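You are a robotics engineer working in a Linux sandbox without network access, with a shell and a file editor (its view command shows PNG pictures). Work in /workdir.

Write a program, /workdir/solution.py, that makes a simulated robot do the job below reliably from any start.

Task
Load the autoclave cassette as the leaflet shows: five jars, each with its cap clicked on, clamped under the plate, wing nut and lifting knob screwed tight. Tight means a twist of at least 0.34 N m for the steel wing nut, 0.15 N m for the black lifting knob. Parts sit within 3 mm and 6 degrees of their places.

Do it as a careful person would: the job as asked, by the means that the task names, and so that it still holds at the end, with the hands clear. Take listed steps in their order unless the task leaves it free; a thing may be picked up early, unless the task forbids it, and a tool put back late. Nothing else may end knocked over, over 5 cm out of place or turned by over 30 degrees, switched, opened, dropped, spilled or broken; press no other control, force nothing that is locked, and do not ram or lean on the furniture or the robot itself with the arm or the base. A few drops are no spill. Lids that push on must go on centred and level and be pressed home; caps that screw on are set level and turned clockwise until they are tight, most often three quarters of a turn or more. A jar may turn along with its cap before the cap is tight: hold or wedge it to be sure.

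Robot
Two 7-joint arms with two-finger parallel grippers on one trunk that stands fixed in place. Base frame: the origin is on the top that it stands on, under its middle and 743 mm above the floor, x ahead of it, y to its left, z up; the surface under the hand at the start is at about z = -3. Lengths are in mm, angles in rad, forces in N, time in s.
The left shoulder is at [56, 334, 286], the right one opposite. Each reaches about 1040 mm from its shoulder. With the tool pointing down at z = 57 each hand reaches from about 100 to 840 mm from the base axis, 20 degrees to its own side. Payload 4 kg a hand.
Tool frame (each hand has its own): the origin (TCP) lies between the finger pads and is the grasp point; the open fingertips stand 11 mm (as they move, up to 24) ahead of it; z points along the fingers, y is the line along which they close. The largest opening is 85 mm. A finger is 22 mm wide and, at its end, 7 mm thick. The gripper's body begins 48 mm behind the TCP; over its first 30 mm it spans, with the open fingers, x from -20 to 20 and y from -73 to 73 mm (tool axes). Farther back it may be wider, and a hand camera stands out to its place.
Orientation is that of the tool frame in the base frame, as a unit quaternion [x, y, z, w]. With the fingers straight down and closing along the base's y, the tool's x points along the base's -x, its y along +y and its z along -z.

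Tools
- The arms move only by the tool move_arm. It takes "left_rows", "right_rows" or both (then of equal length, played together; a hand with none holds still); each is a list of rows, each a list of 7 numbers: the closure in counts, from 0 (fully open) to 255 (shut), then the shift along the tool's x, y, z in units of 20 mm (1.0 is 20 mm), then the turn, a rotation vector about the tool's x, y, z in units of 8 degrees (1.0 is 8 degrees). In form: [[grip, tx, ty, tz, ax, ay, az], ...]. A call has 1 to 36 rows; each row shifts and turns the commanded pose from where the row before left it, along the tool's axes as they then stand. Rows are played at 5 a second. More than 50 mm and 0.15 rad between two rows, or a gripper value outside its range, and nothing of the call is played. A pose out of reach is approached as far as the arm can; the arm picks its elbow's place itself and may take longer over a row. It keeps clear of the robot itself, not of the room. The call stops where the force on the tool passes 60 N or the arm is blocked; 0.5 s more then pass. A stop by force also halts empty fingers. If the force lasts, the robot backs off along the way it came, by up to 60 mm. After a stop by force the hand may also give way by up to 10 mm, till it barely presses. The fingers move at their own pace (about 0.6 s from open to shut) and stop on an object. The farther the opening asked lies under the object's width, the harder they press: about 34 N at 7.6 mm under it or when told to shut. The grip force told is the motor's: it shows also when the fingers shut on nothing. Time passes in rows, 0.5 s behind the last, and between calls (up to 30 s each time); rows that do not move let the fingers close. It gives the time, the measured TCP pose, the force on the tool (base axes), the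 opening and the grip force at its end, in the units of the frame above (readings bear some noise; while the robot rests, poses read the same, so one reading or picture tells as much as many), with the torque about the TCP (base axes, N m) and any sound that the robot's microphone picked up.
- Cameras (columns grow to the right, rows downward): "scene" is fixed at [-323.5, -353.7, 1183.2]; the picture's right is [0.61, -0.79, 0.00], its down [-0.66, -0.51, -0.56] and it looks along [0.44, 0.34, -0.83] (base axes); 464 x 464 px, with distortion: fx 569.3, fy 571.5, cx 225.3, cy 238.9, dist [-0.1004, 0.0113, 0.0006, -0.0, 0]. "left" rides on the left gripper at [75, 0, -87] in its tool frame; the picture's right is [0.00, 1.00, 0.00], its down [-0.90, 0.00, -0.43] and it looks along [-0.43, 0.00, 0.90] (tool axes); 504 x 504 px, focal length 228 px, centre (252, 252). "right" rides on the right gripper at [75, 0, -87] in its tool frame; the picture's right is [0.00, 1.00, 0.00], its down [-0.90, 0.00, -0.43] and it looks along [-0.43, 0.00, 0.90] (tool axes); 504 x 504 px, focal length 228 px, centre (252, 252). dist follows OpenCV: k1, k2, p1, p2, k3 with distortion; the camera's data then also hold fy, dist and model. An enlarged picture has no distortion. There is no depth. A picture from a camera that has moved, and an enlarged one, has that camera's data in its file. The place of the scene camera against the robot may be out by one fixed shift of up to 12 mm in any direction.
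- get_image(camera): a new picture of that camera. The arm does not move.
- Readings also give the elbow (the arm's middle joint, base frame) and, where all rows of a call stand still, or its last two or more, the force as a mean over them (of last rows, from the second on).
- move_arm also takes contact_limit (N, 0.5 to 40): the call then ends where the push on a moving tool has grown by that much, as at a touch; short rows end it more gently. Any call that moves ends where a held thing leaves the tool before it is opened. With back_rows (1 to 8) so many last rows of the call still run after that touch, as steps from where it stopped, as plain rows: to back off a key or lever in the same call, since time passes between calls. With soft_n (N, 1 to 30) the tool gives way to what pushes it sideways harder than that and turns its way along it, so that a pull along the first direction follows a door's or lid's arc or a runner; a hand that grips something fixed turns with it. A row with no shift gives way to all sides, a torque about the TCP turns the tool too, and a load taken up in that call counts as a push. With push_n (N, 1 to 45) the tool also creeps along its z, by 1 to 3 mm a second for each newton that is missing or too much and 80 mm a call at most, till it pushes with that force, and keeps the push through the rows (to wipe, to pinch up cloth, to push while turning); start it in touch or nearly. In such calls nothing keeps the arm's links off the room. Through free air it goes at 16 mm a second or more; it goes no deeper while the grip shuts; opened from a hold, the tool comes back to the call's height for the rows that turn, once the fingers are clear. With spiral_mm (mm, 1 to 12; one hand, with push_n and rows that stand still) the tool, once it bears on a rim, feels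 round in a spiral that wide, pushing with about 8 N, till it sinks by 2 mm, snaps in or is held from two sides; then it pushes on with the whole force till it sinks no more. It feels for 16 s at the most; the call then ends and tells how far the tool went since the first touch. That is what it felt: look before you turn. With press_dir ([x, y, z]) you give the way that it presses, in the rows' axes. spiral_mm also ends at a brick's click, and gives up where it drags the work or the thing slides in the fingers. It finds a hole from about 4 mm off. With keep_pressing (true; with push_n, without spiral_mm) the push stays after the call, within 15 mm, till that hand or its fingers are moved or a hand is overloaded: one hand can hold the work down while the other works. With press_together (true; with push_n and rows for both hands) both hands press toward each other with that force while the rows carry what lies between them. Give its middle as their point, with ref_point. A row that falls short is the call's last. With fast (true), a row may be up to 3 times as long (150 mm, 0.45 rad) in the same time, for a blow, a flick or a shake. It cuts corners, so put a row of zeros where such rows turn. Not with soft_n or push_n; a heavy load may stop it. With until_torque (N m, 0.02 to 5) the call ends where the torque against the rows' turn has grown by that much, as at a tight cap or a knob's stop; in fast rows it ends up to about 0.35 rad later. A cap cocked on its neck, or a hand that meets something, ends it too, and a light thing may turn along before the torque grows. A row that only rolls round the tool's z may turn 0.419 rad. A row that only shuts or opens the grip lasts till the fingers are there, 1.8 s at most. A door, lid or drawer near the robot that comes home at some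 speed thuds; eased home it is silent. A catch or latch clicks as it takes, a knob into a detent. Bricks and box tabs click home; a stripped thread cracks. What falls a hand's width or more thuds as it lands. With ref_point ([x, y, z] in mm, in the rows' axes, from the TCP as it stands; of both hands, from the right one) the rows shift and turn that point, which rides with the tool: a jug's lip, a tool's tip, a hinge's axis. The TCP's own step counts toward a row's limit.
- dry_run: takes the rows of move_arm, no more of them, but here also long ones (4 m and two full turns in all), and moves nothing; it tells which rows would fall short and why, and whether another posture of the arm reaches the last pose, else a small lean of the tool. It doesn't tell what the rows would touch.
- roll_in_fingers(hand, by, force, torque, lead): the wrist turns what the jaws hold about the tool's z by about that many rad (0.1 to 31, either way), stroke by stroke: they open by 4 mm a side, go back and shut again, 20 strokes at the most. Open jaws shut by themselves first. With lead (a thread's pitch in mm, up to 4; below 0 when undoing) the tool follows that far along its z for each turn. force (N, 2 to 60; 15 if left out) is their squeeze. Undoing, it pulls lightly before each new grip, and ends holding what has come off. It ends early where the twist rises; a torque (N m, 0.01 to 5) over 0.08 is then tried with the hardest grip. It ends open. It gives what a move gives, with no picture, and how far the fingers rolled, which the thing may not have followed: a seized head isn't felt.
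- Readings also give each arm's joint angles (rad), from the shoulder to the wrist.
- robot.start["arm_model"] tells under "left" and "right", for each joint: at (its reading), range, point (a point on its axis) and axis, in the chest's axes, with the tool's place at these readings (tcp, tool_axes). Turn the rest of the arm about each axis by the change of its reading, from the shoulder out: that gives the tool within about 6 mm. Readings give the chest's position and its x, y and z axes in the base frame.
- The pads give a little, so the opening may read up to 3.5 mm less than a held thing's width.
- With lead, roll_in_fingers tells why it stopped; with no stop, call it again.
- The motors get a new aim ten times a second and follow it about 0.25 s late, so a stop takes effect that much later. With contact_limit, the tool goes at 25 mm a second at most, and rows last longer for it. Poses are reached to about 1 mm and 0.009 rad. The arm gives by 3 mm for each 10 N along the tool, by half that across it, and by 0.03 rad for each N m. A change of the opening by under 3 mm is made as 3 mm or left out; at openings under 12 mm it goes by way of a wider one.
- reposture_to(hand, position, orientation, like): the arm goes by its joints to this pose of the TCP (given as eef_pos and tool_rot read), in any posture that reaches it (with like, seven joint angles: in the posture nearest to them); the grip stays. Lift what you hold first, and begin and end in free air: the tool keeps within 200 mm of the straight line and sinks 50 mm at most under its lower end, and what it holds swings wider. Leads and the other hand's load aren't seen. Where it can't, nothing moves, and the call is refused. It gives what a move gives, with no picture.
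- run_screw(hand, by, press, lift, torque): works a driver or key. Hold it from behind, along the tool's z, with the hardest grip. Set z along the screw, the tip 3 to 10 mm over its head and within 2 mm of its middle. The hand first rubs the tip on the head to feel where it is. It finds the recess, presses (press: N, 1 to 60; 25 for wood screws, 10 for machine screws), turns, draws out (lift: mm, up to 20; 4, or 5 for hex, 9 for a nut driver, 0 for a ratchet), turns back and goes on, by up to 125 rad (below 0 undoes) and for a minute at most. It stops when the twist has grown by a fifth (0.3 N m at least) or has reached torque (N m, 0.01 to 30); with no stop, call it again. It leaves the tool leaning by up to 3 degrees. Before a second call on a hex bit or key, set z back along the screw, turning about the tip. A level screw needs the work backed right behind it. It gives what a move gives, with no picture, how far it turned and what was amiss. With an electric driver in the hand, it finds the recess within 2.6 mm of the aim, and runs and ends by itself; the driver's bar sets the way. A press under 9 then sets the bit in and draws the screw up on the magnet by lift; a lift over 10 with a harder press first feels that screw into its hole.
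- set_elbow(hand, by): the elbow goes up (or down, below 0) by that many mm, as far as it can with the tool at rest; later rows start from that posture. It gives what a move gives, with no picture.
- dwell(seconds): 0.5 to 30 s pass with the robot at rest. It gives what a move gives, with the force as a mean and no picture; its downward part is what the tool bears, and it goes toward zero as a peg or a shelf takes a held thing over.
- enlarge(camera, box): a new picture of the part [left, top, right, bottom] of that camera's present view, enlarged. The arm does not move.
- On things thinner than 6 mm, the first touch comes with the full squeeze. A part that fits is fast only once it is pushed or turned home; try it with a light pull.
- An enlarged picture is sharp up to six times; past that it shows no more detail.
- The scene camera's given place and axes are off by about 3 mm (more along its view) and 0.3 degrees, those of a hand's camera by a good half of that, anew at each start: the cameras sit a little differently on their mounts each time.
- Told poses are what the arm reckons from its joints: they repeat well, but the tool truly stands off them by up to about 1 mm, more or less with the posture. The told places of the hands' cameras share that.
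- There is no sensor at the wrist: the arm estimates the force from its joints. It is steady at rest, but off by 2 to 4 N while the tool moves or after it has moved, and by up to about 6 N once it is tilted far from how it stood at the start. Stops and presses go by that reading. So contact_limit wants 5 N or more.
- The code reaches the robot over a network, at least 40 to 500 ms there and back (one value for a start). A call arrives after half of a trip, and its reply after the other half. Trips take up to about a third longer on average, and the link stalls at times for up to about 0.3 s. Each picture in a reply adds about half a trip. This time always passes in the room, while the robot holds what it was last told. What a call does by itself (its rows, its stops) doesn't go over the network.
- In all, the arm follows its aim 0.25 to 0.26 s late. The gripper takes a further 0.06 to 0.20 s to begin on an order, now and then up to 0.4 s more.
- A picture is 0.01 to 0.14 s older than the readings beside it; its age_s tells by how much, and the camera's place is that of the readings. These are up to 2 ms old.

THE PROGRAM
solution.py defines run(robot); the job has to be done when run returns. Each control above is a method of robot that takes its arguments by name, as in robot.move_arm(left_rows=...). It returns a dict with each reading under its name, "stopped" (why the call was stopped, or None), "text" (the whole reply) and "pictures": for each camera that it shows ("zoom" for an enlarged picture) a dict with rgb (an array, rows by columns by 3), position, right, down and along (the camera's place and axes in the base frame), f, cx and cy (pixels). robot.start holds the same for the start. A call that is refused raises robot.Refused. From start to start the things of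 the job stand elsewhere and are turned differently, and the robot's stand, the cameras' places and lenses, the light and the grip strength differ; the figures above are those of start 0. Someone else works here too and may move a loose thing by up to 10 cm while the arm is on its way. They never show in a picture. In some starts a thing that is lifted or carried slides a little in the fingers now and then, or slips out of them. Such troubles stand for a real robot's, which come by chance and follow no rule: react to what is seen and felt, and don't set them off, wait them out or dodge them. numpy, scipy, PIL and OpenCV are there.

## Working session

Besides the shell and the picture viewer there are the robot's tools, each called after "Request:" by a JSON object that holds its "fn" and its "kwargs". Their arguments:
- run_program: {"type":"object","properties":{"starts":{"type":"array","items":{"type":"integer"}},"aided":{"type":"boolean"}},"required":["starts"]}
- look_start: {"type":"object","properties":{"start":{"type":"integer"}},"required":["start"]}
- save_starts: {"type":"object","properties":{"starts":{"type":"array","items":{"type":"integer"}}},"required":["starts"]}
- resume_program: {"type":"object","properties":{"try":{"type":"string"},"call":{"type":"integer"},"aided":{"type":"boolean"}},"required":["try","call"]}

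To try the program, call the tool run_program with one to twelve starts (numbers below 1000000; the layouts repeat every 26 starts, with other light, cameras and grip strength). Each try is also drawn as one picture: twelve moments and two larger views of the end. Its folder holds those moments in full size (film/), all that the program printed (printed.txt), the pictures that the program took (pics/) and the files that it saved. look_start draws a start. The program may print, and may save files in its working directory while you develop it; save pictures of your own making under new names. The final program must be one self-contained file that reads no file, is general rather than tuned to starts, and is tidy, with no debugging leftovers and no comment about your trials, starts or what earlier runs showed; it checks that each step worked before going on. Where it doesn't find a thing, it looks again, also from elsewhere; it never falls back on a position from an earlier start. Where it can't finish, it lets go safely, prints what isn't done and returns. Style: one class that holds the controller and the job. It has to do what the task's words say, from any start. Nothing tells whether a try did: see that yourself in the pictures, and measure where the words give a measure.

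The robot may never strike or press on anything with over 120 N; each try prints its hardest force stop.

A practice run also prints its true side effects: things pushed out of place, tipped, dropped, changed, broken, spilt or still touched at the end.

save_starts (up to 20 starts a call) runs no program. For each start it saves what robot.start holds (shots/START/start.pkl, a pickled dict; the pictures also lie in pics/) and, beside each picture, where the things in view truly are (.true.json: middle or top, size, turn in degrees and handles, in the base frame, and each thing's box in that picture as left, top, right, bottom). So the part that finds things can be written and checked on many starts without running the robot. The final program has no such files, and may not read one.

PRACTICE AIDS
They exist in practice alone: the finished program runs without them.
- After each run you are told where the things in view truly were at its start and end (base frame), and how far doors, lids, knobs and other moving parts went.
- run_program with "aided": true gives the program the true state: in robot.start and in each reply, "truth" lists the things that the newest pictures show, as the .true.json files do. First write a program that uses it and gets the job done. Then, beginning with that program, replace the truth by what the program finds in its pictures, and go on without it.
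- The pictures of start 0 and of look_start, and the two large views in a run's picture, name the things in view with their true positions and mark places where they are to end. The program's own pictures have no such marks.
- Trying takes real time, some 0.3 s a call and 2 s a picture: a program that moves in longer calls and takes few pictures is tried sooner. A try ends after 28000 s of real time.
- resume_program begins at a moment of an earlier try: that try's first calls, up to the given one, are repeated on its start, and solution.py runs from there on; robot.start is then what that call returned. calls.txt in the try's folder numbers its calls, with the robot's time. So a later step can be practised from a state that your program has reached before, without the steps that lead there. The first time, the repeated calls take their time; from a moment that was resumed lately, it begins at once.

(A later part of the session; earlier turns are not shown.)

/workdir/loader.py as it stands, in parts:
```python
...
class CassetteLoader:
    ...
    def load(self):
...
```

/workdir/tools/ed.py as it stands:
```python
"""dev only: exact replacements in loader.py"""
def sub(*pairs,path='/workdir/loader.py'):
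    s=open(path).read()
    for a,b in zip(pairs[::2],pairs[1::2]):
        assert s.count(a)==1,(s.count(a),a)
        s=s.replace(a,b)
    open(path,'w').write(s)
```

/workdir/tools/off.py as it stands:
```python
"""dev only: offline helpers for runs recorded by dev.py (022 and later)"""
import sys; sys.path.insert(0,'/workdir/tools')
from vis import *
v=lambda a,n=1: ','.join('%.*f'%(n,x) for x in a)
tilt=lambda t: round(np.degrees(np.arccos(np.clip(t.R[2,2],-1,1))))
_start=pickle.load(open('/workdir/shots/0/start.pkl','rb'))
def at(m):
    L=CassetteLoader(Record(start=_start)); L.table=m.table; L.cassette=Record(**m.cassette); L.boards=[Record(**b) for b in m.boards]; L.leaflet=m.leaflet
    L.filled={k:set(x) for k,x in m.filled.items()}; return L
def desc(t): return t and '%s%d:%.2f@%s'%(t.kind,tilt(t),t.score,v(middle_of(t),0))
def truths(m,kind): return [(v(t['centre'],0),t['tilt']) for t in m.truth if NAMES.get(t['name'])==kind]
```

Request:
{"fn": "run_program", "kwargs": {"starts": [33,38,43,27], "aided": true}}

```text
start 33: the program ran to its end; ended at 1349 s after 961 calls; force stops 0; side effects: none; picture: runs/024_start33/film.png
truly, at the start (base frame, mm): steel cassette base middle [372.0, -52.0, 71.0], turned -79.0 degrees; squash paste jar middle [49.0, 96.0, 35.0], turned -175.0 degrees; squash paste jar middle [461.0, 206.0, 43.0], turned -147.0 degrees; squash paste jar middle [291.0, 80.0, 43.0], turned 96.0 degrees; squash paste jar middle [218.0, 326.0, 35.0], turned 174.0 degrees; squash paste jar middle [381.0, 176.0, 43.0], turned 62.0 degrees; clamping plate middle [453.0, -316.0, 18.0], turned -71.0 degrees; red buffer ring middle [388.0, -490.0, 6.0], turned -65.0 degrees; gold press-on cap middle [546.0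, -26.0, 5.0], turned -99.0 degrees; gold press-on cap middle [356.0, 418.0, 5.0], turned 15.0 degrees; gold press-on cap middle [188.0, 37.0, 9.0], turned 46.0 degrees; gold press-on cap middle [185.0, -120.0, 5.0], turned 95.0 degrees; steel wing nut middle [307.0, -453.0, 18.0], turned -45.0 degrees; black lifting knob middle [249.0, -216.0, 14.0], turned 39.0 degrees; cassette leaflet middle [603.0, 279.0, 132.0], turned -80.0 degrees; cassette parts board middle [420.0, -328.0, 4.0], turned -80.0 degrees
truly, at the end (base frame, mm): steel cassette base middle [372.0, -52.0, 71.0], turned -85.0 degrees; squash paste jar middle [419.0, -12.0, 46.0], turned 125.0 degrees; squash paste jar middle [424.0, -84.0, 46.0], turned 78.0 degrees; squash paste jar middle [357.0, -110.0, 46.0], turned 70.0 degrees; squash paste jar middle [350.0, 5.0, 46.0], turned 84.0 degrees; clamping plate middle [373.0, -51.0, 95.0], turned -45.0 degrees; red buffer ring middle [373.0, -51.0, 111.0], turned -90.0 degrees; gold press-on cap middle [350.0, 5.0, 79.0], turned 103.0 degrees; steel wing nut middle [372.0, -52.0, 127.0], turned 75.0 degrees; black lifting knob middle [372.0, -52.0, 152.0], turned 74.0 degrees; radio middle [307.0, -714.0, 246.0], turned -170.0 degrees; radio volume knob middle [247.0, -673.0, 205.0], turned to 0.0 degrees (shut 0.0, open 270.0); pink balsam middle [552.0, -650.0, 236.0], turned 100.0 degrees
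truly, parts that move: radio tuning knob turns from 0 (shut) to 270 (open) degrees: 0 at the start, 0 to 0 on the way, 0 at the end; kitchen window handle turns from 0 (shut) to 90 (open) degrees: 0 at the start, 0 to 0 on the way, 0 at the end; radio volume knob turns from 0 (shut) to 270 (open) degrees: 0 at the start, 0 to 0 on the way, 0 at the end; microwave timer dial turns from 0 (shut) to 300 (open) degrees: 0 at the start, 0 to 0 on the way, 0 at the end

start 38: the program ran to its end; ended at 1039 s after 603 calls; force stops 0; side effects: none; picture: runs/024_start38/film.png
truly, at the start (base frame, mm): steel cassette base middle [359.0, 136.0, 68.0], turned -91.0 degrees; squash paste jar middle [440.0, 355.0, 40.0], turned 155.0 degrees; squash paste jar middle [406.0, 573.0, 32.0], turned -50.0 degrees; squash paste jar middle [204.0, 575.0, 32.0], turned -83.0 degrees; squash paste jar middle [381.0, 462.0, 40.0], turned -144.0 degrees; squash paste jar middle [363.0, 312.0, 40.0], turned 99.0 degrees; clamping plate middle [422.0, -276.0, 15.0], turned 81.0 degrees; red buffer ring middle [157.0, -50.0, 3.0], turned 119.0 degrees; gold press-on cap middle [518.0, 84.0, 3.0], turned 95.0 degrees; gold press-on cap middle [213.0, 377.0, 11.0], turned -58.0 degrees; gold press-on cap middle [165.0, 467.0, 8.0], turned 132.0 degrees; gold press-on cap middle [175.0, 275.0, 8.0], turned 1.0 degrees; gold press-on cap middle [305.0, 420.0, 11.0], turned 100.0 degrees; steel wing nut middle [189.0, 5.0, 8.0], turned 20.0 degrees; black lifting knob middle [144.0, -235.0, 11.0], turned 49.0 degrees; cassette leaflet middle [603.0, 430.0, 130.0], turned -84.0 degrees
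truly, at the end (base frame, mm): steel cassette base middle [359.0, 138.0, 68.0], turned -114.0 degrees; squash paste jar middle [364.0, 198.0, 44.0], turned 101.0 degrees; squash paste jar middle [388.0, 86.0, 44.0], turned -174.0 degrees; squash paste jar middle [319.0, 94.0, 44.0], turned 84.0 degrees; squash paste jar middle [417.0, 151.0, 44.0], turned 90.0 degrees; squash paste jar middle [304.0, 163.0, 44.0], turned 111.0 degrees; clamping plate middle [360.0, 139.0, 93.0], turned 120.0 degrees; red buffer ring middle [359.0, 137.0, 108.0], turned 142.0 degrees; gold press-on cap middle [388.0, 86.0, 77.0], turned 97.0 degrees; gold press-on cap middle [304.0, 163.0, 77.0], turned -32.0 degrees; steel wing nut middle [359.0, 138.0, 125.0], turned 172.0 degrees; black lifting knob middle [359.0, 138.0, 149.0], turned 102.0 degrees; pink balsam middle [471.0, -485.0, 233.0], turned 95.0 degrees; radio middle [222.0, -524.0, 243.0], turned -175.0 degrees; radio volume knob middle [165.0, -478.0, 203.0], turned to 0.0 degrees (shut 0.0, open 270.0); red geranium middle [636.0, -467.0, 255.0], turned 95.0 degrees
truly, parts that move: kitchen window handle turns from 0 (shut) to 90 (open) degrees: 0 at the start, 0 to 0 on the way, 0 at the end; radio volume knob turns from 0 (shut) to 270 (open) degrees: 0 at the start, 0 to 0 on the way, 0 at the end

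start 43: the program ran to its end; ended at 795 s after 603 calls; force stops 0; side effects: ac knob is still touched; picture: runs/024_start43/film.png
truly, at the start (base frame, mm): steel cassette base middle [336.0, 83.0, 64.0], turned -103.0 degrees; squash paste jar middle [475.0, 378.0, 36.0], turned 5.0 degrees; squash paste jar middle [203.0, 311.0, 28.0], turned -118.0 degrees; squash paste jar middle [513.0, 536.0, 28.0], turned 117.0 degrees; squash paste jar middle [412.0, 550.0, 28.0], turned 27.0 degrees; squash paste jar middle [155.0, 463.0, 28.0], turned 69.0 degrees; clamping plate middle [334.0, -252.0, 11.0], turned 154.0 degrees; red buffer ring middle [141.0, 0.0, -1.0], turned 46.0 degrees; gold press-on cap middle [390.0, 245.0, 5.0], turned 92.0 degrees; gold press-on cap middle [159.0, 221.0, -1.0], turned -32.0 degrees; gold press-on cap middle [300.0, 521.0, 3.0], turned 160.0 degrees; gold press-on cap middle [272.0, 384.0, 7.0], turned -95.0 degrees; gold press-on cap middle [125.0, 129.0, -1.0], turned -7.0 degrees; steel wing nut middle [202.0, -97.0, 11.0], turned 88.0 degrees; black lifting knob middle [63.0, -206.0, 7.0], turned 66.0 degrees; cassette leaflet middle [651.0, 326.0, 125.0], turned -99.0 degrees
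truly, at the end (base frame, mm): steel cassette base middle [336.0, 83.0, 64.0], turned -104.0 degrees; squash paste jar middle [305.0, 32.0, 40.0], turned -107.0 degrees; squash paste jar middle [392.0, 107.0, 40.0], turned 79.0 degrees; squash paste jar middle [278.0, 98.0, 40.0], turned 28.0 degrees; squash paste jar middle [376.0, 38.0, 40.0], turned 85.0 degrees; clamping plate middle [337.0, 82.0, 88.0], turned 180.0 degrees; red buffer ring middle [337.0, 83.0, 104.0], turned 81.0 degrees; gold press-on cap middle [305.0, 32.0, 72.0], turned 60.0 degrees; gold press-on cap middle [392.0, 107.0, 72.0], turned -50.0 degrees; steel wing nut middle [336.0, 83.0, 121.0], turned -172.0 degrees; black lifting knob middle [430.0, 17.0, 263.0], turned 180.0 degrees; cassette parts board middle [306.0, -174.0, -3.0], turned -98.0 degrees; cassette leaflet middle [651.0, 326.0, 125.0], turned -99.0 degrees; yellow t-shirt middle [572.0, -309.0, 29.0], its own corners (two of the hem, then the upper outer ends) [[493.0, -302.0, -2.0], [566.0, -304.0, -2.0], [607.0, -413.0, -2.0], [529.0, -225.0, -2.0]], the middle of its top edge [652.0, -343.0, 2.0], 20% lying open; paste jar board middle [386.0, 375.0, -3.0], turned -95.0 degrees; small washing basket middle [568.0, -317.0, 35.0], turned -98.0 degrees
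truly, parts that move: radio volume knob turns from 0 (shut) to 270 (open) degrees: 0 at the start, 0 to 0 on the way, 0 at the end

start 27: the program ran to its end; ended at 1344 s after 2953 calls; force stops 0; side effects: none; picture: runs/024_start27/film.png
truly, at the start (base frame, mm): steel cassette base middle [373.0, -81.0, 68.0], turned -98.0 degrees; squash paste jar middle [381.0, 80.0, 40.0], turned -102.0 degrees; squash paste jar middle [528.0, 249.0, 40.0], turned 21.0 degrees; squash paste jar middle [156.0, 270.0, 32.0], turned 94.0 degrees; squash paste jar middle [304.0, 243.0, 40.0], turned 105.0 degrees; squash paste jar middle [227.0, 170.0, 32.0], turned 36.0 degrees; clamping plate middle [372.0, -364.0, 15.0], turned -99.0 degrees; red buffer ring middle [227.0, -147.0, 3.0], turned -87.0 degrees; gold press-on cap middle [169.0, 81.0, 2.0], turned -118.0 degrees; gold press-on cap middle [420.0, 391.0, 2.0], turned -111.0 degrees; gold press-on cap middle [547.0, 351.0, 2.0], turned -14.0 degrees; gold press-on cap middle [511.0, 53.0, 9.0], turned -151.0 degrees; gold press-on cap middle [181.0, -30.0, 2.0], turned 26.0 degrees; steel wing nut middle [167.0, -490.0, 7.0], turned -170.0 degrees; black lifting knob middle [109.0, -286.0, 11.0], turned -6.0 degrees; paste jar board middle [407.0, 191.0, 1.0], turned -99.0 degrees
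truly, at the end (base frame, mm): steel cassette base middle [373.0, -81.0, 68.0], turned -98.0 degrees; squash paste jar middle [426.0, -53.0, 44.0], turned -70.0 degrees; squash paste jar middle [314.0, -73.0, 44.0], turned 48.0 degrees; squash paste jar middle [416.0, -122.0, 44.0], turned 43.0 degrees; squash paste jar middle [363.0, -21.0, 44.0], turned 35.0 degrees; squash paste jar middle [347.0, -134.0, 44.0], turned 59.0 degrees; clamping plate middle [372.0, -364.0, 15.0], turned -99.0 degrees; red buffer ring middle [227.0, -147.0, 3.0], turned -87.0 degrees; gold press-on cap middle [426.0, -53.0, 76.0], turned -136.0 degrees; gold press-on cap middle [356.0, 139.0, 10.0], turned -164.0 degrees; gold press-on cap middle [458.0, 178.0, 10.0], turned -17.0 degrees; gold press-on cap middle [314.0, -73.0, 76.0], turned 151.0 degrees; gold press-on cap middle [363.0, -21.0, 76.0], turned 10.0 degrees; steel wing nut middle [167.0, -490.0, 7.0], turned -170.0 degrees; black lifting knob middle [109.0, -286.0, 11.0], turned -6.0 degrees; pink balsam middle [346.0, -681.0, 233.0], turned 81.0 degrees
truly, parts that move: radio volume knob turns from 0 (shut) to 270 (open) degrees: 0 at the start, 0 to 0 on the way, 0 at the end
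```

```bash
cd /workdir && cat > tools/lg.sh <<'E'
#!/bin/bash
# short log: leaves out ordinary grips and releases
for r in "$@"; do echo "== $r"; grep -v -E "[0-9] grip .*tilt 0 s.* tilt 0 . D cost| left (jar|cap|plate|ring|nut) [-0-9.]+,[-0-9.]+,(1[0-3]|7[2-5]|8[3-6]|10[3-6]|12[2-6])\.[0-9] tilt [0-2]( snap)?$| cassette [-0-9]| calib " /workdir/runs/$r/log.txt | sed -e 's/ tilt /T/g' | cut -c1-${W:-230} | head -${N:-60}; done
E
chmod +x tools/lg.sh; W=420 tools/lg.sh 024_start38 024_start43
```

```text
== 024_start38
t95 #73 chart 0.74 0.72,0.79 c13:1.16 c:1.13 c:1.12 c11:1.12 c:1.01 j:1.00 j:1.00 j:1.00 j5:1.00 j:0.94 k88:0.62 n:0.61 p5:0.85 r:1.12 missing []
the jar has slipped out of the fingers
t245 #166 NO PICK jar 203,575,-3
t250 #174 AROUND 204,575,150 c14:1.20 c:1.13 c:1.12 c11:1.12 c:1.01 j:0.96 k88:0.62 n:0.61 p5:0.85 r:1.12 missing []
t300 #210   seat 0.51,0.51,0.78 -1.0,-1.2,0.0
t395 #273 grip cap 176,276,2T11 s1.27 err -0.1,0.7,0.1T12 r D cost7 51.8
t430 #297 NO GRIP cap 164,468,12T168 s0.86 err 0.1,-0.6,-1.8T13 l - cost79 65.9
t432 #298 NO PICK cap 164,468,12
t437 #306 AROUND 164,468,9 c:1.15 k88:0.62 n:0.61 p5:0.85 r:1.12 missing []
t485 #339 grip plate 421,-274,5T5 s0.80 err -1.0,0.6,-0.1T5 r D cost1 31.3
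t491 #344   seat 0.32,0.32,0.55 0.3,-0.7,-0.0
t755 #520 nut turns 6.18 sd 0.06,0.09 0.06 3:-0.09 29:0.00 29:-0.05 29:-0.11 29:-0.03 29:0.05 29:0.13 24:0.21 18:0.32 10:0.42 8:0.58 8:0.64
t770 #531 grip knob 155,-222,11T90 s1.01 err -0.6,0.6,0.2T90 l - cost75 28.1
t781 #538   left knob 301.2,-124.4,21.2T90
t797 #550 grip knob 298,-123,19T90 s1.07 err -0.3,0.9,-0.1T90 l - cost46 26.6
t812 #558   left knob 272.6,-204.9,7.4T0
t849 #579   caught? 6.0 140.5 True
t852 #581   left knob 359.5,136.3,140.5T0
t928 #587 knob 17.802 6 None ['fingers rolled: 17.802', 'strokes: 6'] ['stopped', 'text', 't', 'fingers rolled', 'strokes', 'truth', 'pictures'] 358.8,136.8,176.7
t1007 #597 knob 12.654 6 the twist at the wrist rose to the torque asked for ['fingers rolled: 12.654', 'strokes: 6', 'stopped: the twist at the wrist rose to the torque asked for'] ['stopped', 'text', 't', 'fingers rolled', 'strokes', 'truth', 'pictures'] 358.6,136.9,174.8
t1018 #598 knob 0.035 2 the twist at the wrist rose to the torque asked for ['fingers rolled: 0.035', 'strokes: 2', 'stopped: the twist at the wrist rose to the torque asked for'] ['stopped', 'text', 't', 'fingers rolled', 'strokes', 'truth', 'pictures'] 358.9,137.2,174.7
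t1030 #599 knob 0.035 2 the twist at the wrist rose to the torque asked for ['fingers rolled: 0.035', 'strokes: 2', 'stopped: the twist at the wrist rose to the torque asked for'] ['stopped', 'text', 't', 'fingers rolled', 'strokes', 'truth', 'pictures'] 358.6,137.2,174.7
the cassette is loaded
end 1039.1 real 1712 cpu 42 mem 200
== 024_start43
t87 #73 chart 0.75 0.85,0.79 c:1.18 c12:1.17 c:1.15 c:1.12 c15:1.07 j:1.06 j:1.03 j:0.98 j:0.96 j:0.93 k89:0.70 n:0.58 p:0.77 r:1.22 missing []
the jar has slipped out of the fingers
t118 #86 NO PICK jar 513,537,-7
t122 #94 AROUND 513,537,139 c:1.18 c12:1.17 c:1.15 c:1.12 c15:1.07 j:1.06 j:1.03 j:0.98 j:0.96 j:0.91 k89:0.70 n:0.58 p:0.77 r:1.22 missing []
t238 #175   caught? 30.0 18.2 False
t242 #179   held 0.43,0.71,0.71,0.60,0.56,0.35 moved -0.1,-0.2,11.9 0deg err -0.0,-0.4,0.1T0 mine 0
t358 #264 grip cap 390,247,-0T14 s1.02 err 0.3,0.3,0.5T15 r D cost2 51.6
t392 #289 grip cap 300,521,-2T12 s1.27 err -0.3,1.0,0.4T11 l D cost2 52.4
t699 #541 nut turns 6.11 sd 0.10,0.09 0.06 29:0.09 27:-0.06 2:-0.06 29:-0.06 29:0.04 29:-0.05 29:0.02 29:-0.04 29:0.15 23:0.33 9:0.49 8:0.58
t717 #554 grip knob 70,-190,7T90 s1.10 err -0.4,0.6,-0.4T90 r - cost75 28.0
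t730 #562   left knob 279.7,-88.9,44.0T180
t743 #573 grip knob 277,-89,35T180 s1.11 err -0.4,0.9,-0.1T180 r - cost70 27.6
t750 #576 TURN OVER right right
t761 #582   left knob 367.5,-104.4,41.5T180
t772 #593 grip knob 367,-104,35T180 s1.14 err -0.5,0.8,-0.0T180 r - cost70 26.8
Traceback (most recent call last):
  File "/workdir/loader.py", line 1317, in carry
    hand = self.turn_over(hand)
  File "/workdir/tools/dev.py", line 39, in turn_over
    def turn_over(s,h): r=super().turn_over(h); s.say('TURN OVER',h,r); return r
                          ~~~~~~~~~~~~~~~~~^^^
  File "/workdir/loader.py", line 1235, in turn_over
    if self.follow(other, self.route(other, grasp.hover), rest=3) and self.grip(grasp, thing):
                                                                      ~~~~~~~~~^^^^^^^^^^^^^^
  File "/workdir/tools/dev.py", line 24, in grip
    s.say('grip' if ok else 'NO GRIP',t.kind,v(t.p,0),'tilt',tilt(t),'s%.2f'%sc+e,g.hand[0],'D' if g.direct else '-','cost%.0f'%g.cost,s.state[g.hand+'_gripper_width']); return ok
                                                                                                                                ^^^^^^
AttributeError: 'types.SimpleNamespace' object has no attribute 'cost'
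end 795.2 real 1241 cpu 41 mem 201
```

```bash
cd /workdir && N=70 tools/lg.sh 024_start33;  N=45 tools/lg.sh 024_start27; tail -3 runs/024_start27/log.txt
```

```text
== 024_start33
t91 #76 chart 0.73 0.76,0.75 c:1.12 c7:1.10 c:1.08 c:1.07 c:0.85 j:1.10 j:1.01 j:0.98 j:0.95 j:0.94 k92:0.61 n:0.51 r:0.86 missing ['plate']
t91 #76 SEARCH
t146 #140 chart 0.68 0.74,0.75 c:1.16 c:1.11 c7:1.10 c:1.09 c:1.01 j:1.01 j:0.99 j:0.92 j:0.92 j:0.86 k92:0.64 n:0.42 r:0.85 missing ['plate']
the jar has slipped out of the fingers
t309 #249 AROUND 262,166,179 c:1.16 c:1.11 c7:1.10 c:1.09 c:1.01 j91:1.04 k92:0.64 n:0.42 r:0.85 missing ['plate']
t336 #263 grip jar 163,74,26T90 s0.98 err 0.3,0.4,0.6T90 r - cost56 50.9
t354 #271   left jar 234.1,197.6,7.8T0
t422 #324 grip cap 189,38,5T9 s1.20 err 0.3,0.3,1.7T9 r D cost1 52.0
t523 #396 grip cap 93,14,-0T6 s0.97 err 0.7,0.5,0.5T0 l D cost23 50.9
t527 #400   held 0.65,0.64,0.61,0.65,0.80,0.69 moved 1.2,-0.0,-0.0 7deg err 0.4,-0.2,-0.3T5 mine 7
t545 #413 SEARCH
t591 #478 chart 0.70 0.92,0.79 k88:0.66 n2:0.45 r:0.94 missing ['plate']
t591 #478 SEARCH
t650 #542 chart 0.81 0.94,0.75 k90:0.66 n:0.44 r:0.90 missing ['plate']
t650 #542 SEARCH
t709 #607 chart 0.68 0.90,0.79 k90:0.66 n:0.49 p:0.46 r:0.93 missing []
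the plate has slipped out of the fingers
t747 #632 AROUND 383,-230,146 k90:0.66 n:0.49 p:0.52 r:0.93 missing []
t799 #668   held 0.68,0.70,0.69,0.71,0.67,0.68 moved -0.3,-0.1,1.7 0deg err -0.3,-0.7,-1.2T0 mine 1
t815 #673   PRESS 8.0 {'spiral_mm': 4.0} 372.2,-51.9,133.9 []
t831 #687 grip nut 307,-453,8T0 s0.60 err 0.4,0.5,0.1T0 r - cost28 17.9
t841 #694   left nut 402.3,-381.4,8.3T0
t1043 #843 nut turns 6.15 sd 0.06,0.09 0.06 28:0.16 22:-0.02 22:-0.07 29:-0.09 29:-0.14 29:0.12 25:0.15 20:0.01 22:0.27 13:0.42 8:0.52 8:0.69
t1063 #857 grip knob 263,-204,12T90 s1.07 err 1.2,0.9,-1.7T90 l - cost79 28.0
t1074 #864   left knob 244.5,-151.9,12.8T90
t1086 #875 grip knob 249,-153,13T90 s1.02 err 0.1,0.4,-1.4T90 l - cost70 27.2
t1096 #882   left knob 245.2,-152.0,12.7T90
t1108 #893 grip knob 242,-151,14T90 s1.00 err 0.8,0.4,-0.3T90 l - cost46 27.5
t1129 #917   left knob 371.5,130.1,7.2T0
t1162 #937   caught? 6.0 140.1 True
t1164 #939   left knob 372.1,-52.0,140.1T0
t1239 #945 knob 17.104 6 None ['fingers rolled: 17.104', 'strokes: 6'] ['stopped', 'text', 't', 'fingers rolled', 'strokes', 'truth', 'pictures'] 371.8,-52.6,177.3
t1314 #954 knob 13.299 6 the twist at the wrist rose to the torque asked for ['fingers rolled: 13.299', 'strokes: 6', 'stopped: the twist at the wrist rose to the torque asked for'] ['stopped', 'text', 't', 'fingers rolled', 'stro
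t1326 #955 knob 0.035 2 the twist at the wrist rose to the torque asked for ['fingers rolled: 0.035', 'strokes: 2', 'stopped: the twist at the wrist rose to the torque asked for'] ['stopped', 'text', 't', 'fingers rolled', 'stroke
t1338 #956 knob 0.017 2 the twist at the wrist rose to the torque asked for ['fingers rolled: 0.017', 'strokes: 2', 'stopped: the twist at the wrist rose to the torque asked for'] ['stopped', 'text', 't', 'fingers rolled', 'stroke
the cassette is loaded
end 1348.6 real 2094 cpu 129 mem 221
== 024_start27
t95 #76 chart 0.82 0.69,0.92 c:1.10 c:1.09 c:1.07 c:1.00 c14:0.79 j:0.98 j:0.95 j:0.88 j:0.85 j:0.84 k91:0.78 n:0.45 p:0.81 r:1.33 missing []
t331 #232 grip cap 511,55,4T15 s1.04 err 0.1,0.2,0.3T16 r D cost3 51.1
t379 #317   caught? 30.0 77.9 False
t400 #384   left cap 381.5,254.9,7.6T0
the cap has slipped out of the fingers
t417 #398 NO PICK cap 547,352,-4
t421 #406 AROUND 547,351,96 c:1.19 c:1.07 k91:0.78 n:0.45 p:0.81 r:1.33 missing []
t456 #479   caught? 30.0 77.2 False
t477 #546   left cap 499.6,231.2,7.4T0
t503 #613   caught? 30.0 85.9 False
t523 #674   left cap 376.0,225.8,8.2T0
t551 #748   caught? 30.0 85.9 False
t571 #815   left cap 371.0,196.4,7.8T0
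t600 #889   caught? 30.0 85.4 False
t621 #957   left cap 364.3,167.4,7.9T0
t651 #1031   caught? 30.0 85.4 False
t672 #1099   left cap 329.3,144.1,8.0T0
t705 #1175   caught? 30.0 85.1 False
t726 #1243   left cap 363.7,167.1,7.7T0
t756 #1323   caught? 30.0 84.7 False
t778 #1397   left cap 358.2,137.8,8.2T0
t809 #1473   caught? 30.0 85.5 False
t830 #1541   left cap 369.7,196.5,7.9T0
t858 #1615   caught? 30.0 85.6 False
t879 #1683   left cap 364.1,166.5,7.9T0
t909 #1758   caught? 30.0 85.5 False
t930 #1826   left cap 328.7,143.8,8.0T0
t960 #1902   caught? 30.0 85.4 False
t981 #1970   left cap 328.1,143.6,7.8T0
t1013 #2046   caught? 30.0 85.7 False
t1035 #2114   left cap 364.2,167.0,8.2T0
t1064 #2189   caught? 30.0 86.5 False
t1086 #2257   left cap 358.0,137.3,6.9T0
t1116 #2332   caught? 30.0 85.5 False
t1137 #2400   left cap 494.2,201.7,7.7T0
t1164 #2468   caught? 30.0 85.4 False
t1185 #2530   left cap 487.6,171.5,7.9T0
t1214 #2605   caught? 30.0 85.4 False
t1235 #2673   left cap 482.1,143.0,8.2T0
t1266 #2749   caught? 30.0 85.6 False
t1287 #2817   left cap 446.1,118.9,7.9T0
t1316 #2887   caught? 30.0 85.2 False
t1338 #2949   left cap 458.1,177.9,7.9T0
stopped, because the cap could not be fitted; not fitted: 2 x cap, 1 x plate, 1 x ring, 1 x nut, 1 x knob
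end 1344.0 real 2079 cpu 89 mem 199
t1338 #2949   left cap 458.1,177.9,7.9 tilt 0
stopped, because the cap could not be fitted; not fitted: 2 x cap, 1 x plate, 1 x ring, 1 x nut, 1 x knob
end 1344.0 real 2079 cpu 89 mem 199
```

```bash
cd /workdir
awk '$1>=250 && $1<=384' runs/024_start27/moves.txt | cut -c1-190 | awk '{k=$4 $5 $6; if($4=="dry_run"&&last=="dry_run"){n++} else {if(n)print "  ..." n; n=0; print}; last=$4}' | head -50; awk '{t=substr($1,2)+0; if(t>340&&t<560)print}' runs/024_start27/stops.txt | cut -c1-150
```

```text
250 t357.0 l set_elbow 0 raise_elbow/follow/travel [420.3 390.6  86.4] tilt0 d381 b10 roll-3 sw12 [242.0, 426.1, 652.8] [2.571, -0.517, 2.69, 2.101, 0.38, 0.602, -0.258]
253 t359.0 l move_arm 3 play/follow/travel [420.1 390.6  86.3] tilt0 d381 b10 roll-3 sw12 [242.0, 426.1, 652.8] [2.569, -0.517, 2.688, 2.101, 0.382, 0.602, -0.26]
254 t362.7 l move_arm 15 play/lower/grip [420.2 390.6  19.3] tilt0 d368 b10 roll-3 sw18 [294.9, 467.1, 608.1] [2.552, -0.709, 2.646, 2.147, 0.749, 0.463, -0.604]
255 t364.2 l move_arm 1 play/jaws/grip [420.2 390.6  19.4] tilt0 d368 b9 roll-3 sw18 [295.9, 462.9, 608.2] [2.564, -0.705, 2.655, 2.145, 0.752, 0.466, -0.614]
256 t365.9 l move_arm 5 play/pick/pick [420.2 391.   97.1] tilt0 d385 b9 roll-3 sw21 [231.1, 466.0, 646.1] [2.395, -0.553, 2.421, 2.094, 0.576, 0.696, -0.468]
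257 t365.9 l dry_run 10 feasible/route/travel left hand would fall short: row 6, 7, 8, 9, 10 (row 6: joint 1 at its end (1 is at the shoulder); short by 79.0 mm and 0.157 rad; another postur
  ...59
317 t379.3 l move_arm 15 play/lower/caught [419.9 390.4 126.6] tilt0 d395 b9 roll-3 sw21 [209.1, 462.0, 657.1] [2.334, -0.501, 2.344, 2.063, 0.513, 0.782, -0.408]
318 t381.3 l move_arm 7 play/shift/rise [420.3 390.1 236.9] tilt0 d449 b9 roll-3 sw16 [142.0, 420.8, 689.1] [2.178, -0.305, 2.194, 1.88, 0.281, 1.096, -0.195]
319 t381.3 l dry_run 10 feasible/route/travel left hand would fall short: row 6, 7, 8, 9, 10 (row 6: joint 1 at its end (1 is at the shoulder); short by 71.0 mm and 0.14 rad; another posture
  ...59
381 t393.5 l move_arm 6 play/follow/travel [380.  254.3  57.9] tilt0 d337 b-13 roll-1 sw21 [285.9, 390.0, 636.0] [2.812, -0.597, 2.466, 2.251, 0.777, 0.529, -0.698]
382 t397.3 l move_arm 15 play/lower/set_down [380.7 254.9  27.3] tilt0 d331 b-13 roll-1 sw25 [322.1, 404.0, 606.9] [2.803, -0.71, 2.44, 2.269, 1.033, 0.515, -0.939]
383 t398.4 l move_arm 1 play/jaws/release [380.7 255.   27.3] tilt0 d331 b-13 roll-1 sw25 [322.1, 404.0, 606.9] [2.803, -0.71, 2.442, 2.269, 1.033, 0.515, -0.939]
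384 t399.8 l move_arm 4 play/shift/release [380.3 255.1  87.6] tilt0 d345 b-13 roll-1 sw28 [271.9, 430.0, 635.9] [2.635, -0.6, 2.203, 2.231, 0.806, 0.689, -0.754]
  t343 r ['play', 'lower', 'sink'] [319.0, -68.0, 92.8] [0.3, -0.1, 0.4] stopped in row 13 (right hand) snap 
  t397 l ['play', 'lower', 'set_down'] [380.7, 254.9, 27.3] [0.5, -0.6, 0.4] stopped in row 15 (left hand):  
  t415 l ['play', 'pick', 'pick'] [546.7, 350.8, 95.7] [0.9, 1.3, -0.1] stopped in row 5 (left hand): the held thing left the tool; the commanded pose
  t474 l ['play', 'lower', 'set_down'] [499.6, 231.1, 27.0] [0.5, 1.2, 0.0] stopped in row 14 (left hand):  
  t520 l ['play', 'lower', 'set_down'] [375.9, 225.5, 27.1] [-0.1, 1.2, 0.3] stopped in row 15 (left hand):  
```

```bash
cd /workdir && grep " l " runs/024_start27/moves.txt | grep -v dry_run | awk '$1<250' | sed -E 's/ +/ /g; s/\[[^]]*\] tilt/tilt/; s/(sw[-0-9]+) \[[^]]*\]/\1/; s/play\///' | cut -c1-150 | head -24; python3 - <<'E'
import pickle,glob,numpy as np
for i in [0]+list(range(2,26))+[27]:
    s=pickle.load(open(f'/workdir/shots/{i}/start.pkl','rb')); print(i,*[' '.join('%.1f'%a for a in s[h+'_joint angles'])+' |' for h in('left','right')])
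print(s['arm_model']['left']['range'])
E
```

```text
2 t4.2 l move_arm 17 follow/park tilt0 d548 b7 roll-79 sw0 [-0.393, -0.026, -0.25, 1.473, -0.009, 1.693, 1.386]
3 t7.8 l move_arm 15 follow/park tilt0 d563 b45 roll-0 sw1 [-0.707, 0.03, 0.093, 1.417, -0.007, 1.696, 0.007]
49 t59.8 l move_arm 13 follow/travel tilt0 d553 b-26 roll-30 sw1 [-0.068, 0.002, -0.503, 1.445, 0.0, 1.695, 0.529]
50 t64.4 l move_arm 16 follow/travel tilt0 d610 b-53 roll-80 sw33 [0.494, 0.644, -0.843, 1.178, 0.469, 1.506, 1.054]
51 t66.5 l set_elbow 0 raise_elbow/follow/travel tilt0 d609 b-53 roll-80 sw8 [0.812, 0.522, -0.188, 1.197, 0.098, 1.429, 1.323]
54 t68.6 l move_arm 5 follow/travel tilt0 d559 b-53 roll-80 sw7 [0.817, 0.602, -0.166, 1.428, 0.105, 1.119, 1.312]
57 t74.8 l move_arm 26 follow/travel tilt0 d609 b-53 roll80 sw-13 [1.164, 0.527, 0.443, 1.216, -0.218, 1.442, -1.229]
60 t77.0 l move_arm 5 follow/travel tilt0 d558 b-53 roll80 sw-13 [1.159, 0.607, 0.405, 1.449, -0.25, 1.136, -1.194]
62 t79.4 l move_arm 7 calibrate/calibrate tilt0 d554 b-53 roll80 sw-13 [1.157, 0.621, 0.4, 1.464, -0.255, 1.108, -1.19]
63 t82.7 l move_arm 14 lower/calibrate tilt0 d550 b-53 roll80 sw-13 [1.154, 0.637, 0.393, 1.48, -0.262, 1.077, -1.185]
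64 t84.3 l move_arm 5 shift/rise tilt0 d574 b-53 roll80 sw-12 [1.157, 0.569, 0.407, 1.377, -0.227, 1.241, -1.215]
66 t88.2 l move_arm 15 follow/travel tilt0 d468 b-41 roll-0 sw1 [0.965, -0.016, 0.257, 1.796, 0.0, 1.358, 0.009]
70 t91.4 l move_arm 10 follow/travel tilt0 d536 b0 roll-0 sw-11 [0.534, 0.244, 0.702, 1.55, -0.161, 1.408, 0.185]
74 t94.7 l move_arm 10 follow/travel tilt0 d461 b45 roll0 sw7 [0.255, -0.096, 0.969, 1.834, 0.082, 1.358, -0.096]
78 t118.3 l move_arm 13 follow/travel tilt0 d391 b-38 roll-1 sw-4 [0.887, 0.248, 0.286, 2.065, -0.098, 0.84, 0.131]
82 t120.7 l move_arm 4 follow/travel tilt0 d442 b-38 roll-1 sw-6 [0.846, 0.429, 0.26, 1.89, -0.15, 0.84, 0.166]
85 t122.8 l move_arm 3 follow/travel tilt0 d441 b-38 roll-1 sw-5 [0.846, 0.429, 0.26, 1.89, -0.15, 0.838, 0.166]
86 t127.0 l move_arm 18 lower/grip tilt0 d419 b-38 roll-1 sw-6 [0.808, 0.578, 0.211, 1.967, -0.195, 0.62, 0.202]
87 t128.8 l move_arm 1 jaws/grip tilt0 d419 b-38 roll-1 sw-6 [0.81, 0.578, 0.211, 1.965, -0.194, 0.623, 0.201]
88 t130.4 l move_arm 5 pick/pick tilt0 d448 b-38 roll-1 sw-5 [0.841, 0.412, 0.246, 1.868, -0.124, 0.88, 0.14]
90 t132.6 l move_arm 7 follow/travel tilt0 d541 b-52 roll46 sw-10 [1.157, 0.471, 0.382, 1.522, -0.185, 1.187, -0.634]
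93 t136.1 l move_arm 10 deliver/insert_jar tilt0 d547 b-46 roll40 sw-12 [1.009, 0.742, 0.347, 1.496, -0.286, 0.96, -0.478]
94 t138.9 l move_arm 9 lower/sink tilt0 d542 b-46 roll40 sw-12 [1.0, 0.782, 0.33, 1.515, -0.297, 0.902, -0.469]
95 t140.0 l move_arm 1 jaws/release tilt0 d541 b-46 roll40 sw-12 [0.998, 0.78, 0.33, 1.518, -0.297, 0.899, -0.468]
0 -0.8 0.6 -1.4 1.6 0.6 1.5 2.4 | 0.6 0.3 -0.2 1.5 0.0 1.4 2.4 |
2 -0.5 0.4 -1.0 1.6 0.4 1.3 2.6 | 0.1 0.4 -0.6 1.6 0.2 1.2 2.4 |
3 1.9 -0.7 1.3 1.8 0.6 1.6 2.5 | 0.7 0.3 -0.1 1.6 0.0 1.2 2.3 |
4 -0.9 0.6 -1.5 1.7 0.6 1.5 2.5 | 0.6 0.3 -0.1 1.5 0.0 1.3 2.4 |
5 0.5 0.4 1.0 1.6 -0.4 1.3 -2.6 | 0.8 0.4 -0.0 1.3 0.0 1.5 2.3 |
6 2.4 -0.8 1.2 1.7 0.7 1.7 2.0 | 0.1 0.4 -0.6 1.6 0.2 1.2 2.4 |
7 -0.6 0.4 -1.4 1.5 0.4 1.5 2.4 | -0.3 0.3 -0.9 1.5 0.3 1.4 2.5 |
8 2.0 -0.6 1.4 1.8 0.6 1.5 2.5 | 0.7 0.3 -0.1 1.5 0.0 1.4 2.4 |
9 0.1 0.3 -0.5 1.5 0.1 1.4 2.6 | -0.4 0.5 -1.1 1.4 0.5 1.5 2.5 |
10 2.0 -0.7 1.4 1.8 0.7 1.5 2.5 | 0.8 0.4 0.0 1.5 -0.0 1.2 2.3 |
11 -0.3 0.7 -0.9 1.4 0.5 1.3 2.5 | -0.6 0.6 -1.3 1.6 0.6 1.4 2.4 |
12 -0.2 0.5 0.6 1.3 -0.3 1.4 -2.4 | 0.9 0.5 0.0 1.2 -0.0 1.5 2.2 |
13 -0.6 0.5 -1.0 1.7 0.4 1.2 2.6 | -0.0 0.4 -0.7 1.5 0.2 1.4 2.4 |
14 0.0 0.4 -0.6 1.6 0.3 1.2 2.4 | -0.3 0.3 -1.0 1.5 0.3 1.4 2.5 |
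15 -0.0 0.3 -0.7 1.5 0.2 1.4 2.5 | -0.7 0.7 -1.4 1.6 0.7 1.4 2.3 |
16 -0.6 0.6 -1.2 1.6 0.6 1.3 2.4 | -0.3 0.5 -0.8 1.6 0.4 1.2 2.6 |
17 0.4 0.3 1.0 1.5 -0.2 1.5 -2.6 | 0.8 0.4 -0.0 1.4 0.0 1.3 2.3 |
18 0.3 0.4 -0.4 1.4 0.1 1.3 2.5 | 2.1 -0.5 1.3 1.7 0.5 1.6 2.3 |
19 -0.1 0.2 -0.6 1.6 0.1 1.4 2.6 | -0.6 0.5 -1.2 1.4 0.5 1.6 2.5 |
20 0.4 0.7 -0.4 0.9 0.2 1.6 2.5 | -0.9 0.7 -1.6 1.7 0.7 1.5 2.3 |
21 -0.5 0.5 -1.0 1.6 0.5 1.3 2.5 | 0.0 0.3 -0.6 1.5 0.2 1.4 2.5 |
22 2.1 -0.7 1.2 1.8 0.6 1.6 2.2 | 0.6 0.3 -0.2 1.5 0.1 1.4 2.4 |
23 0.4 0.2 -0.3 1.5 0.1 1.4 2.4 | -0.6 0.6 -1.2 1.4 0.6 1.5 2.6 |
24 -0.7 0.7 -1.3 1.4 0.7 1.5 2.6 | 0.4 0.2 -0.3 1.5 0.1 1.4 2.4 |
25 -0.6 0.6 -1.3 1.5 0.5 1.5 2.5 | -0.1 0.4 -0.8 1.6 0.3 1.3 2.5 |
27 -0.1 0.2 -0.6 1.5 0.1 1.4 2.6 | -0.1 0.3 -0.7 1.5 0.2 1.4 2.5 |
[[-3.05433, 3.05433], [-2.19911, 2.19911], [-3.05433, 3.05433], [0.03491, 2.53073], [-3.05433, 3.05433], [-2.04204, 2.04204], [-3.05433, 3.05433]]
```

```bash
cd /workdir && grep " l " runs/024_start27/moves.txt | grep -v dry_run | awk '$1>95 && $1<251' | grep -E "travel|park" | sed -E 's/ +/ /g; s/\[[^]]*\] tilt/tilt/; s/(sw[-0-9]+) \[[^]]*\]/\1/; s/play\///; s/ t[0-9.]+ l//; s/follow\///; s/move_arm//' | awk '{print $1,$3,$4,$5,$6,$8,$9,$10,$11}' | head -40; for r in 022_start30 024_start33 024_start38 024_start43; do python3 - <<E
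import re,numpy as np
for h in 'lr':
    Q=np.array([eval(l[l.rindex('['):]) for l in open('/workdir/runs/$r/moves.txt') if 'dry_run' not in l and l.split()[2]==h])
    print('$r',h,Q.min(0).round(1),Q.max(0).round(1))
E
grep -c dry_run runs/$r/moves.txt; done
```

```text
98 travel tilt0 d291 b-32 sw2 [1.066, -0.04, 0.506,
102 travel tilt0 d312 b-20 sw-5 [0.824, 0.152, 0.553,
105 travel tilt0 d312 b-20 sw-5 [0.826, 0.15, 0.552,
110 travel tilt0 d462 b-50 sw-3 [1.038, 0.276, 0.227,
118 travel tilt0 d451 b-10 sw-9 [0.492, 0.398, 0.44,
122 travel tilt3 d489 b-11 sw-12 [0.483, 0.536, 0.44,
125 travel tilt0 d506 b-10 sw-13 [0.445, 0.574, 0.422,
130 travel tilt0 d530 b-67 sw-11 [1.464, 0.452, 0.452,
138 park tilt0 d563 b46 sw46 [1.124, -0.459, 1.278,
139 0 raise_elbow/park tilt0 d562 roll-0 sw17 [0.923, -0.182,
245 travel tilt0 d323 b11 sw28 [2.089, -0.517, 2.059,
249 travel tilt0 d381 b10 sw32 [2.253, -0.682, 2.183,
250 0 raise_elbow/travel tilt0 d381 roll-3 sw12 [2.571, -0.517,
022_start30 l [-1.9 -0.5 -0.9  0.6 -0.6  0.4 -2.8] [1.2 0.9 1.2 2.5 0.7 1.8 1.5]
022_start30 r [ 0.  -0.4 -0.9  0.6 -0.3  0.4 -1.4] [1.7 1.1 0.8 2.1 1.1 2.  1.2]
19
024_start33 l [-1.  -0.2 -1.3  0.5 -1.2  0.3 -1.4] [1.4 1.4 1.4 2.4 0.8 1.9 3.1]
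024_start33 r [-0.9 -0.4 -1.5  0.5 -1.2  0.3 -1.6] [2.  1.5 1.4 2.3 1.1 1.9 2.7]
17
024_start38 l [-1.1 -0.4 -1.9  0.7 -1.5  0.4 -1.7] [1.6 1.2 1.6 2.5 1.  1.8 3.1]
024_start38 r [ 0.3 -0.4 -0.1  0.8 -0.7  0.5 -1.1] [1.6 1.1 0.8 2.2 0.2 1.9 1.4]
0
024_start43 l [-0.2 -1.4 -1.   1.  -1.3  0.4 -1.5] [2.7 1.1 3.  2.5 0.6 1.7 2.9]
024_start43 r [-0.6 -0.4 -1.   0.5 -1.6 -0.  -2.5] [2.6 1.4 1.  2.5 0.5 1.9 1.7]
32
```

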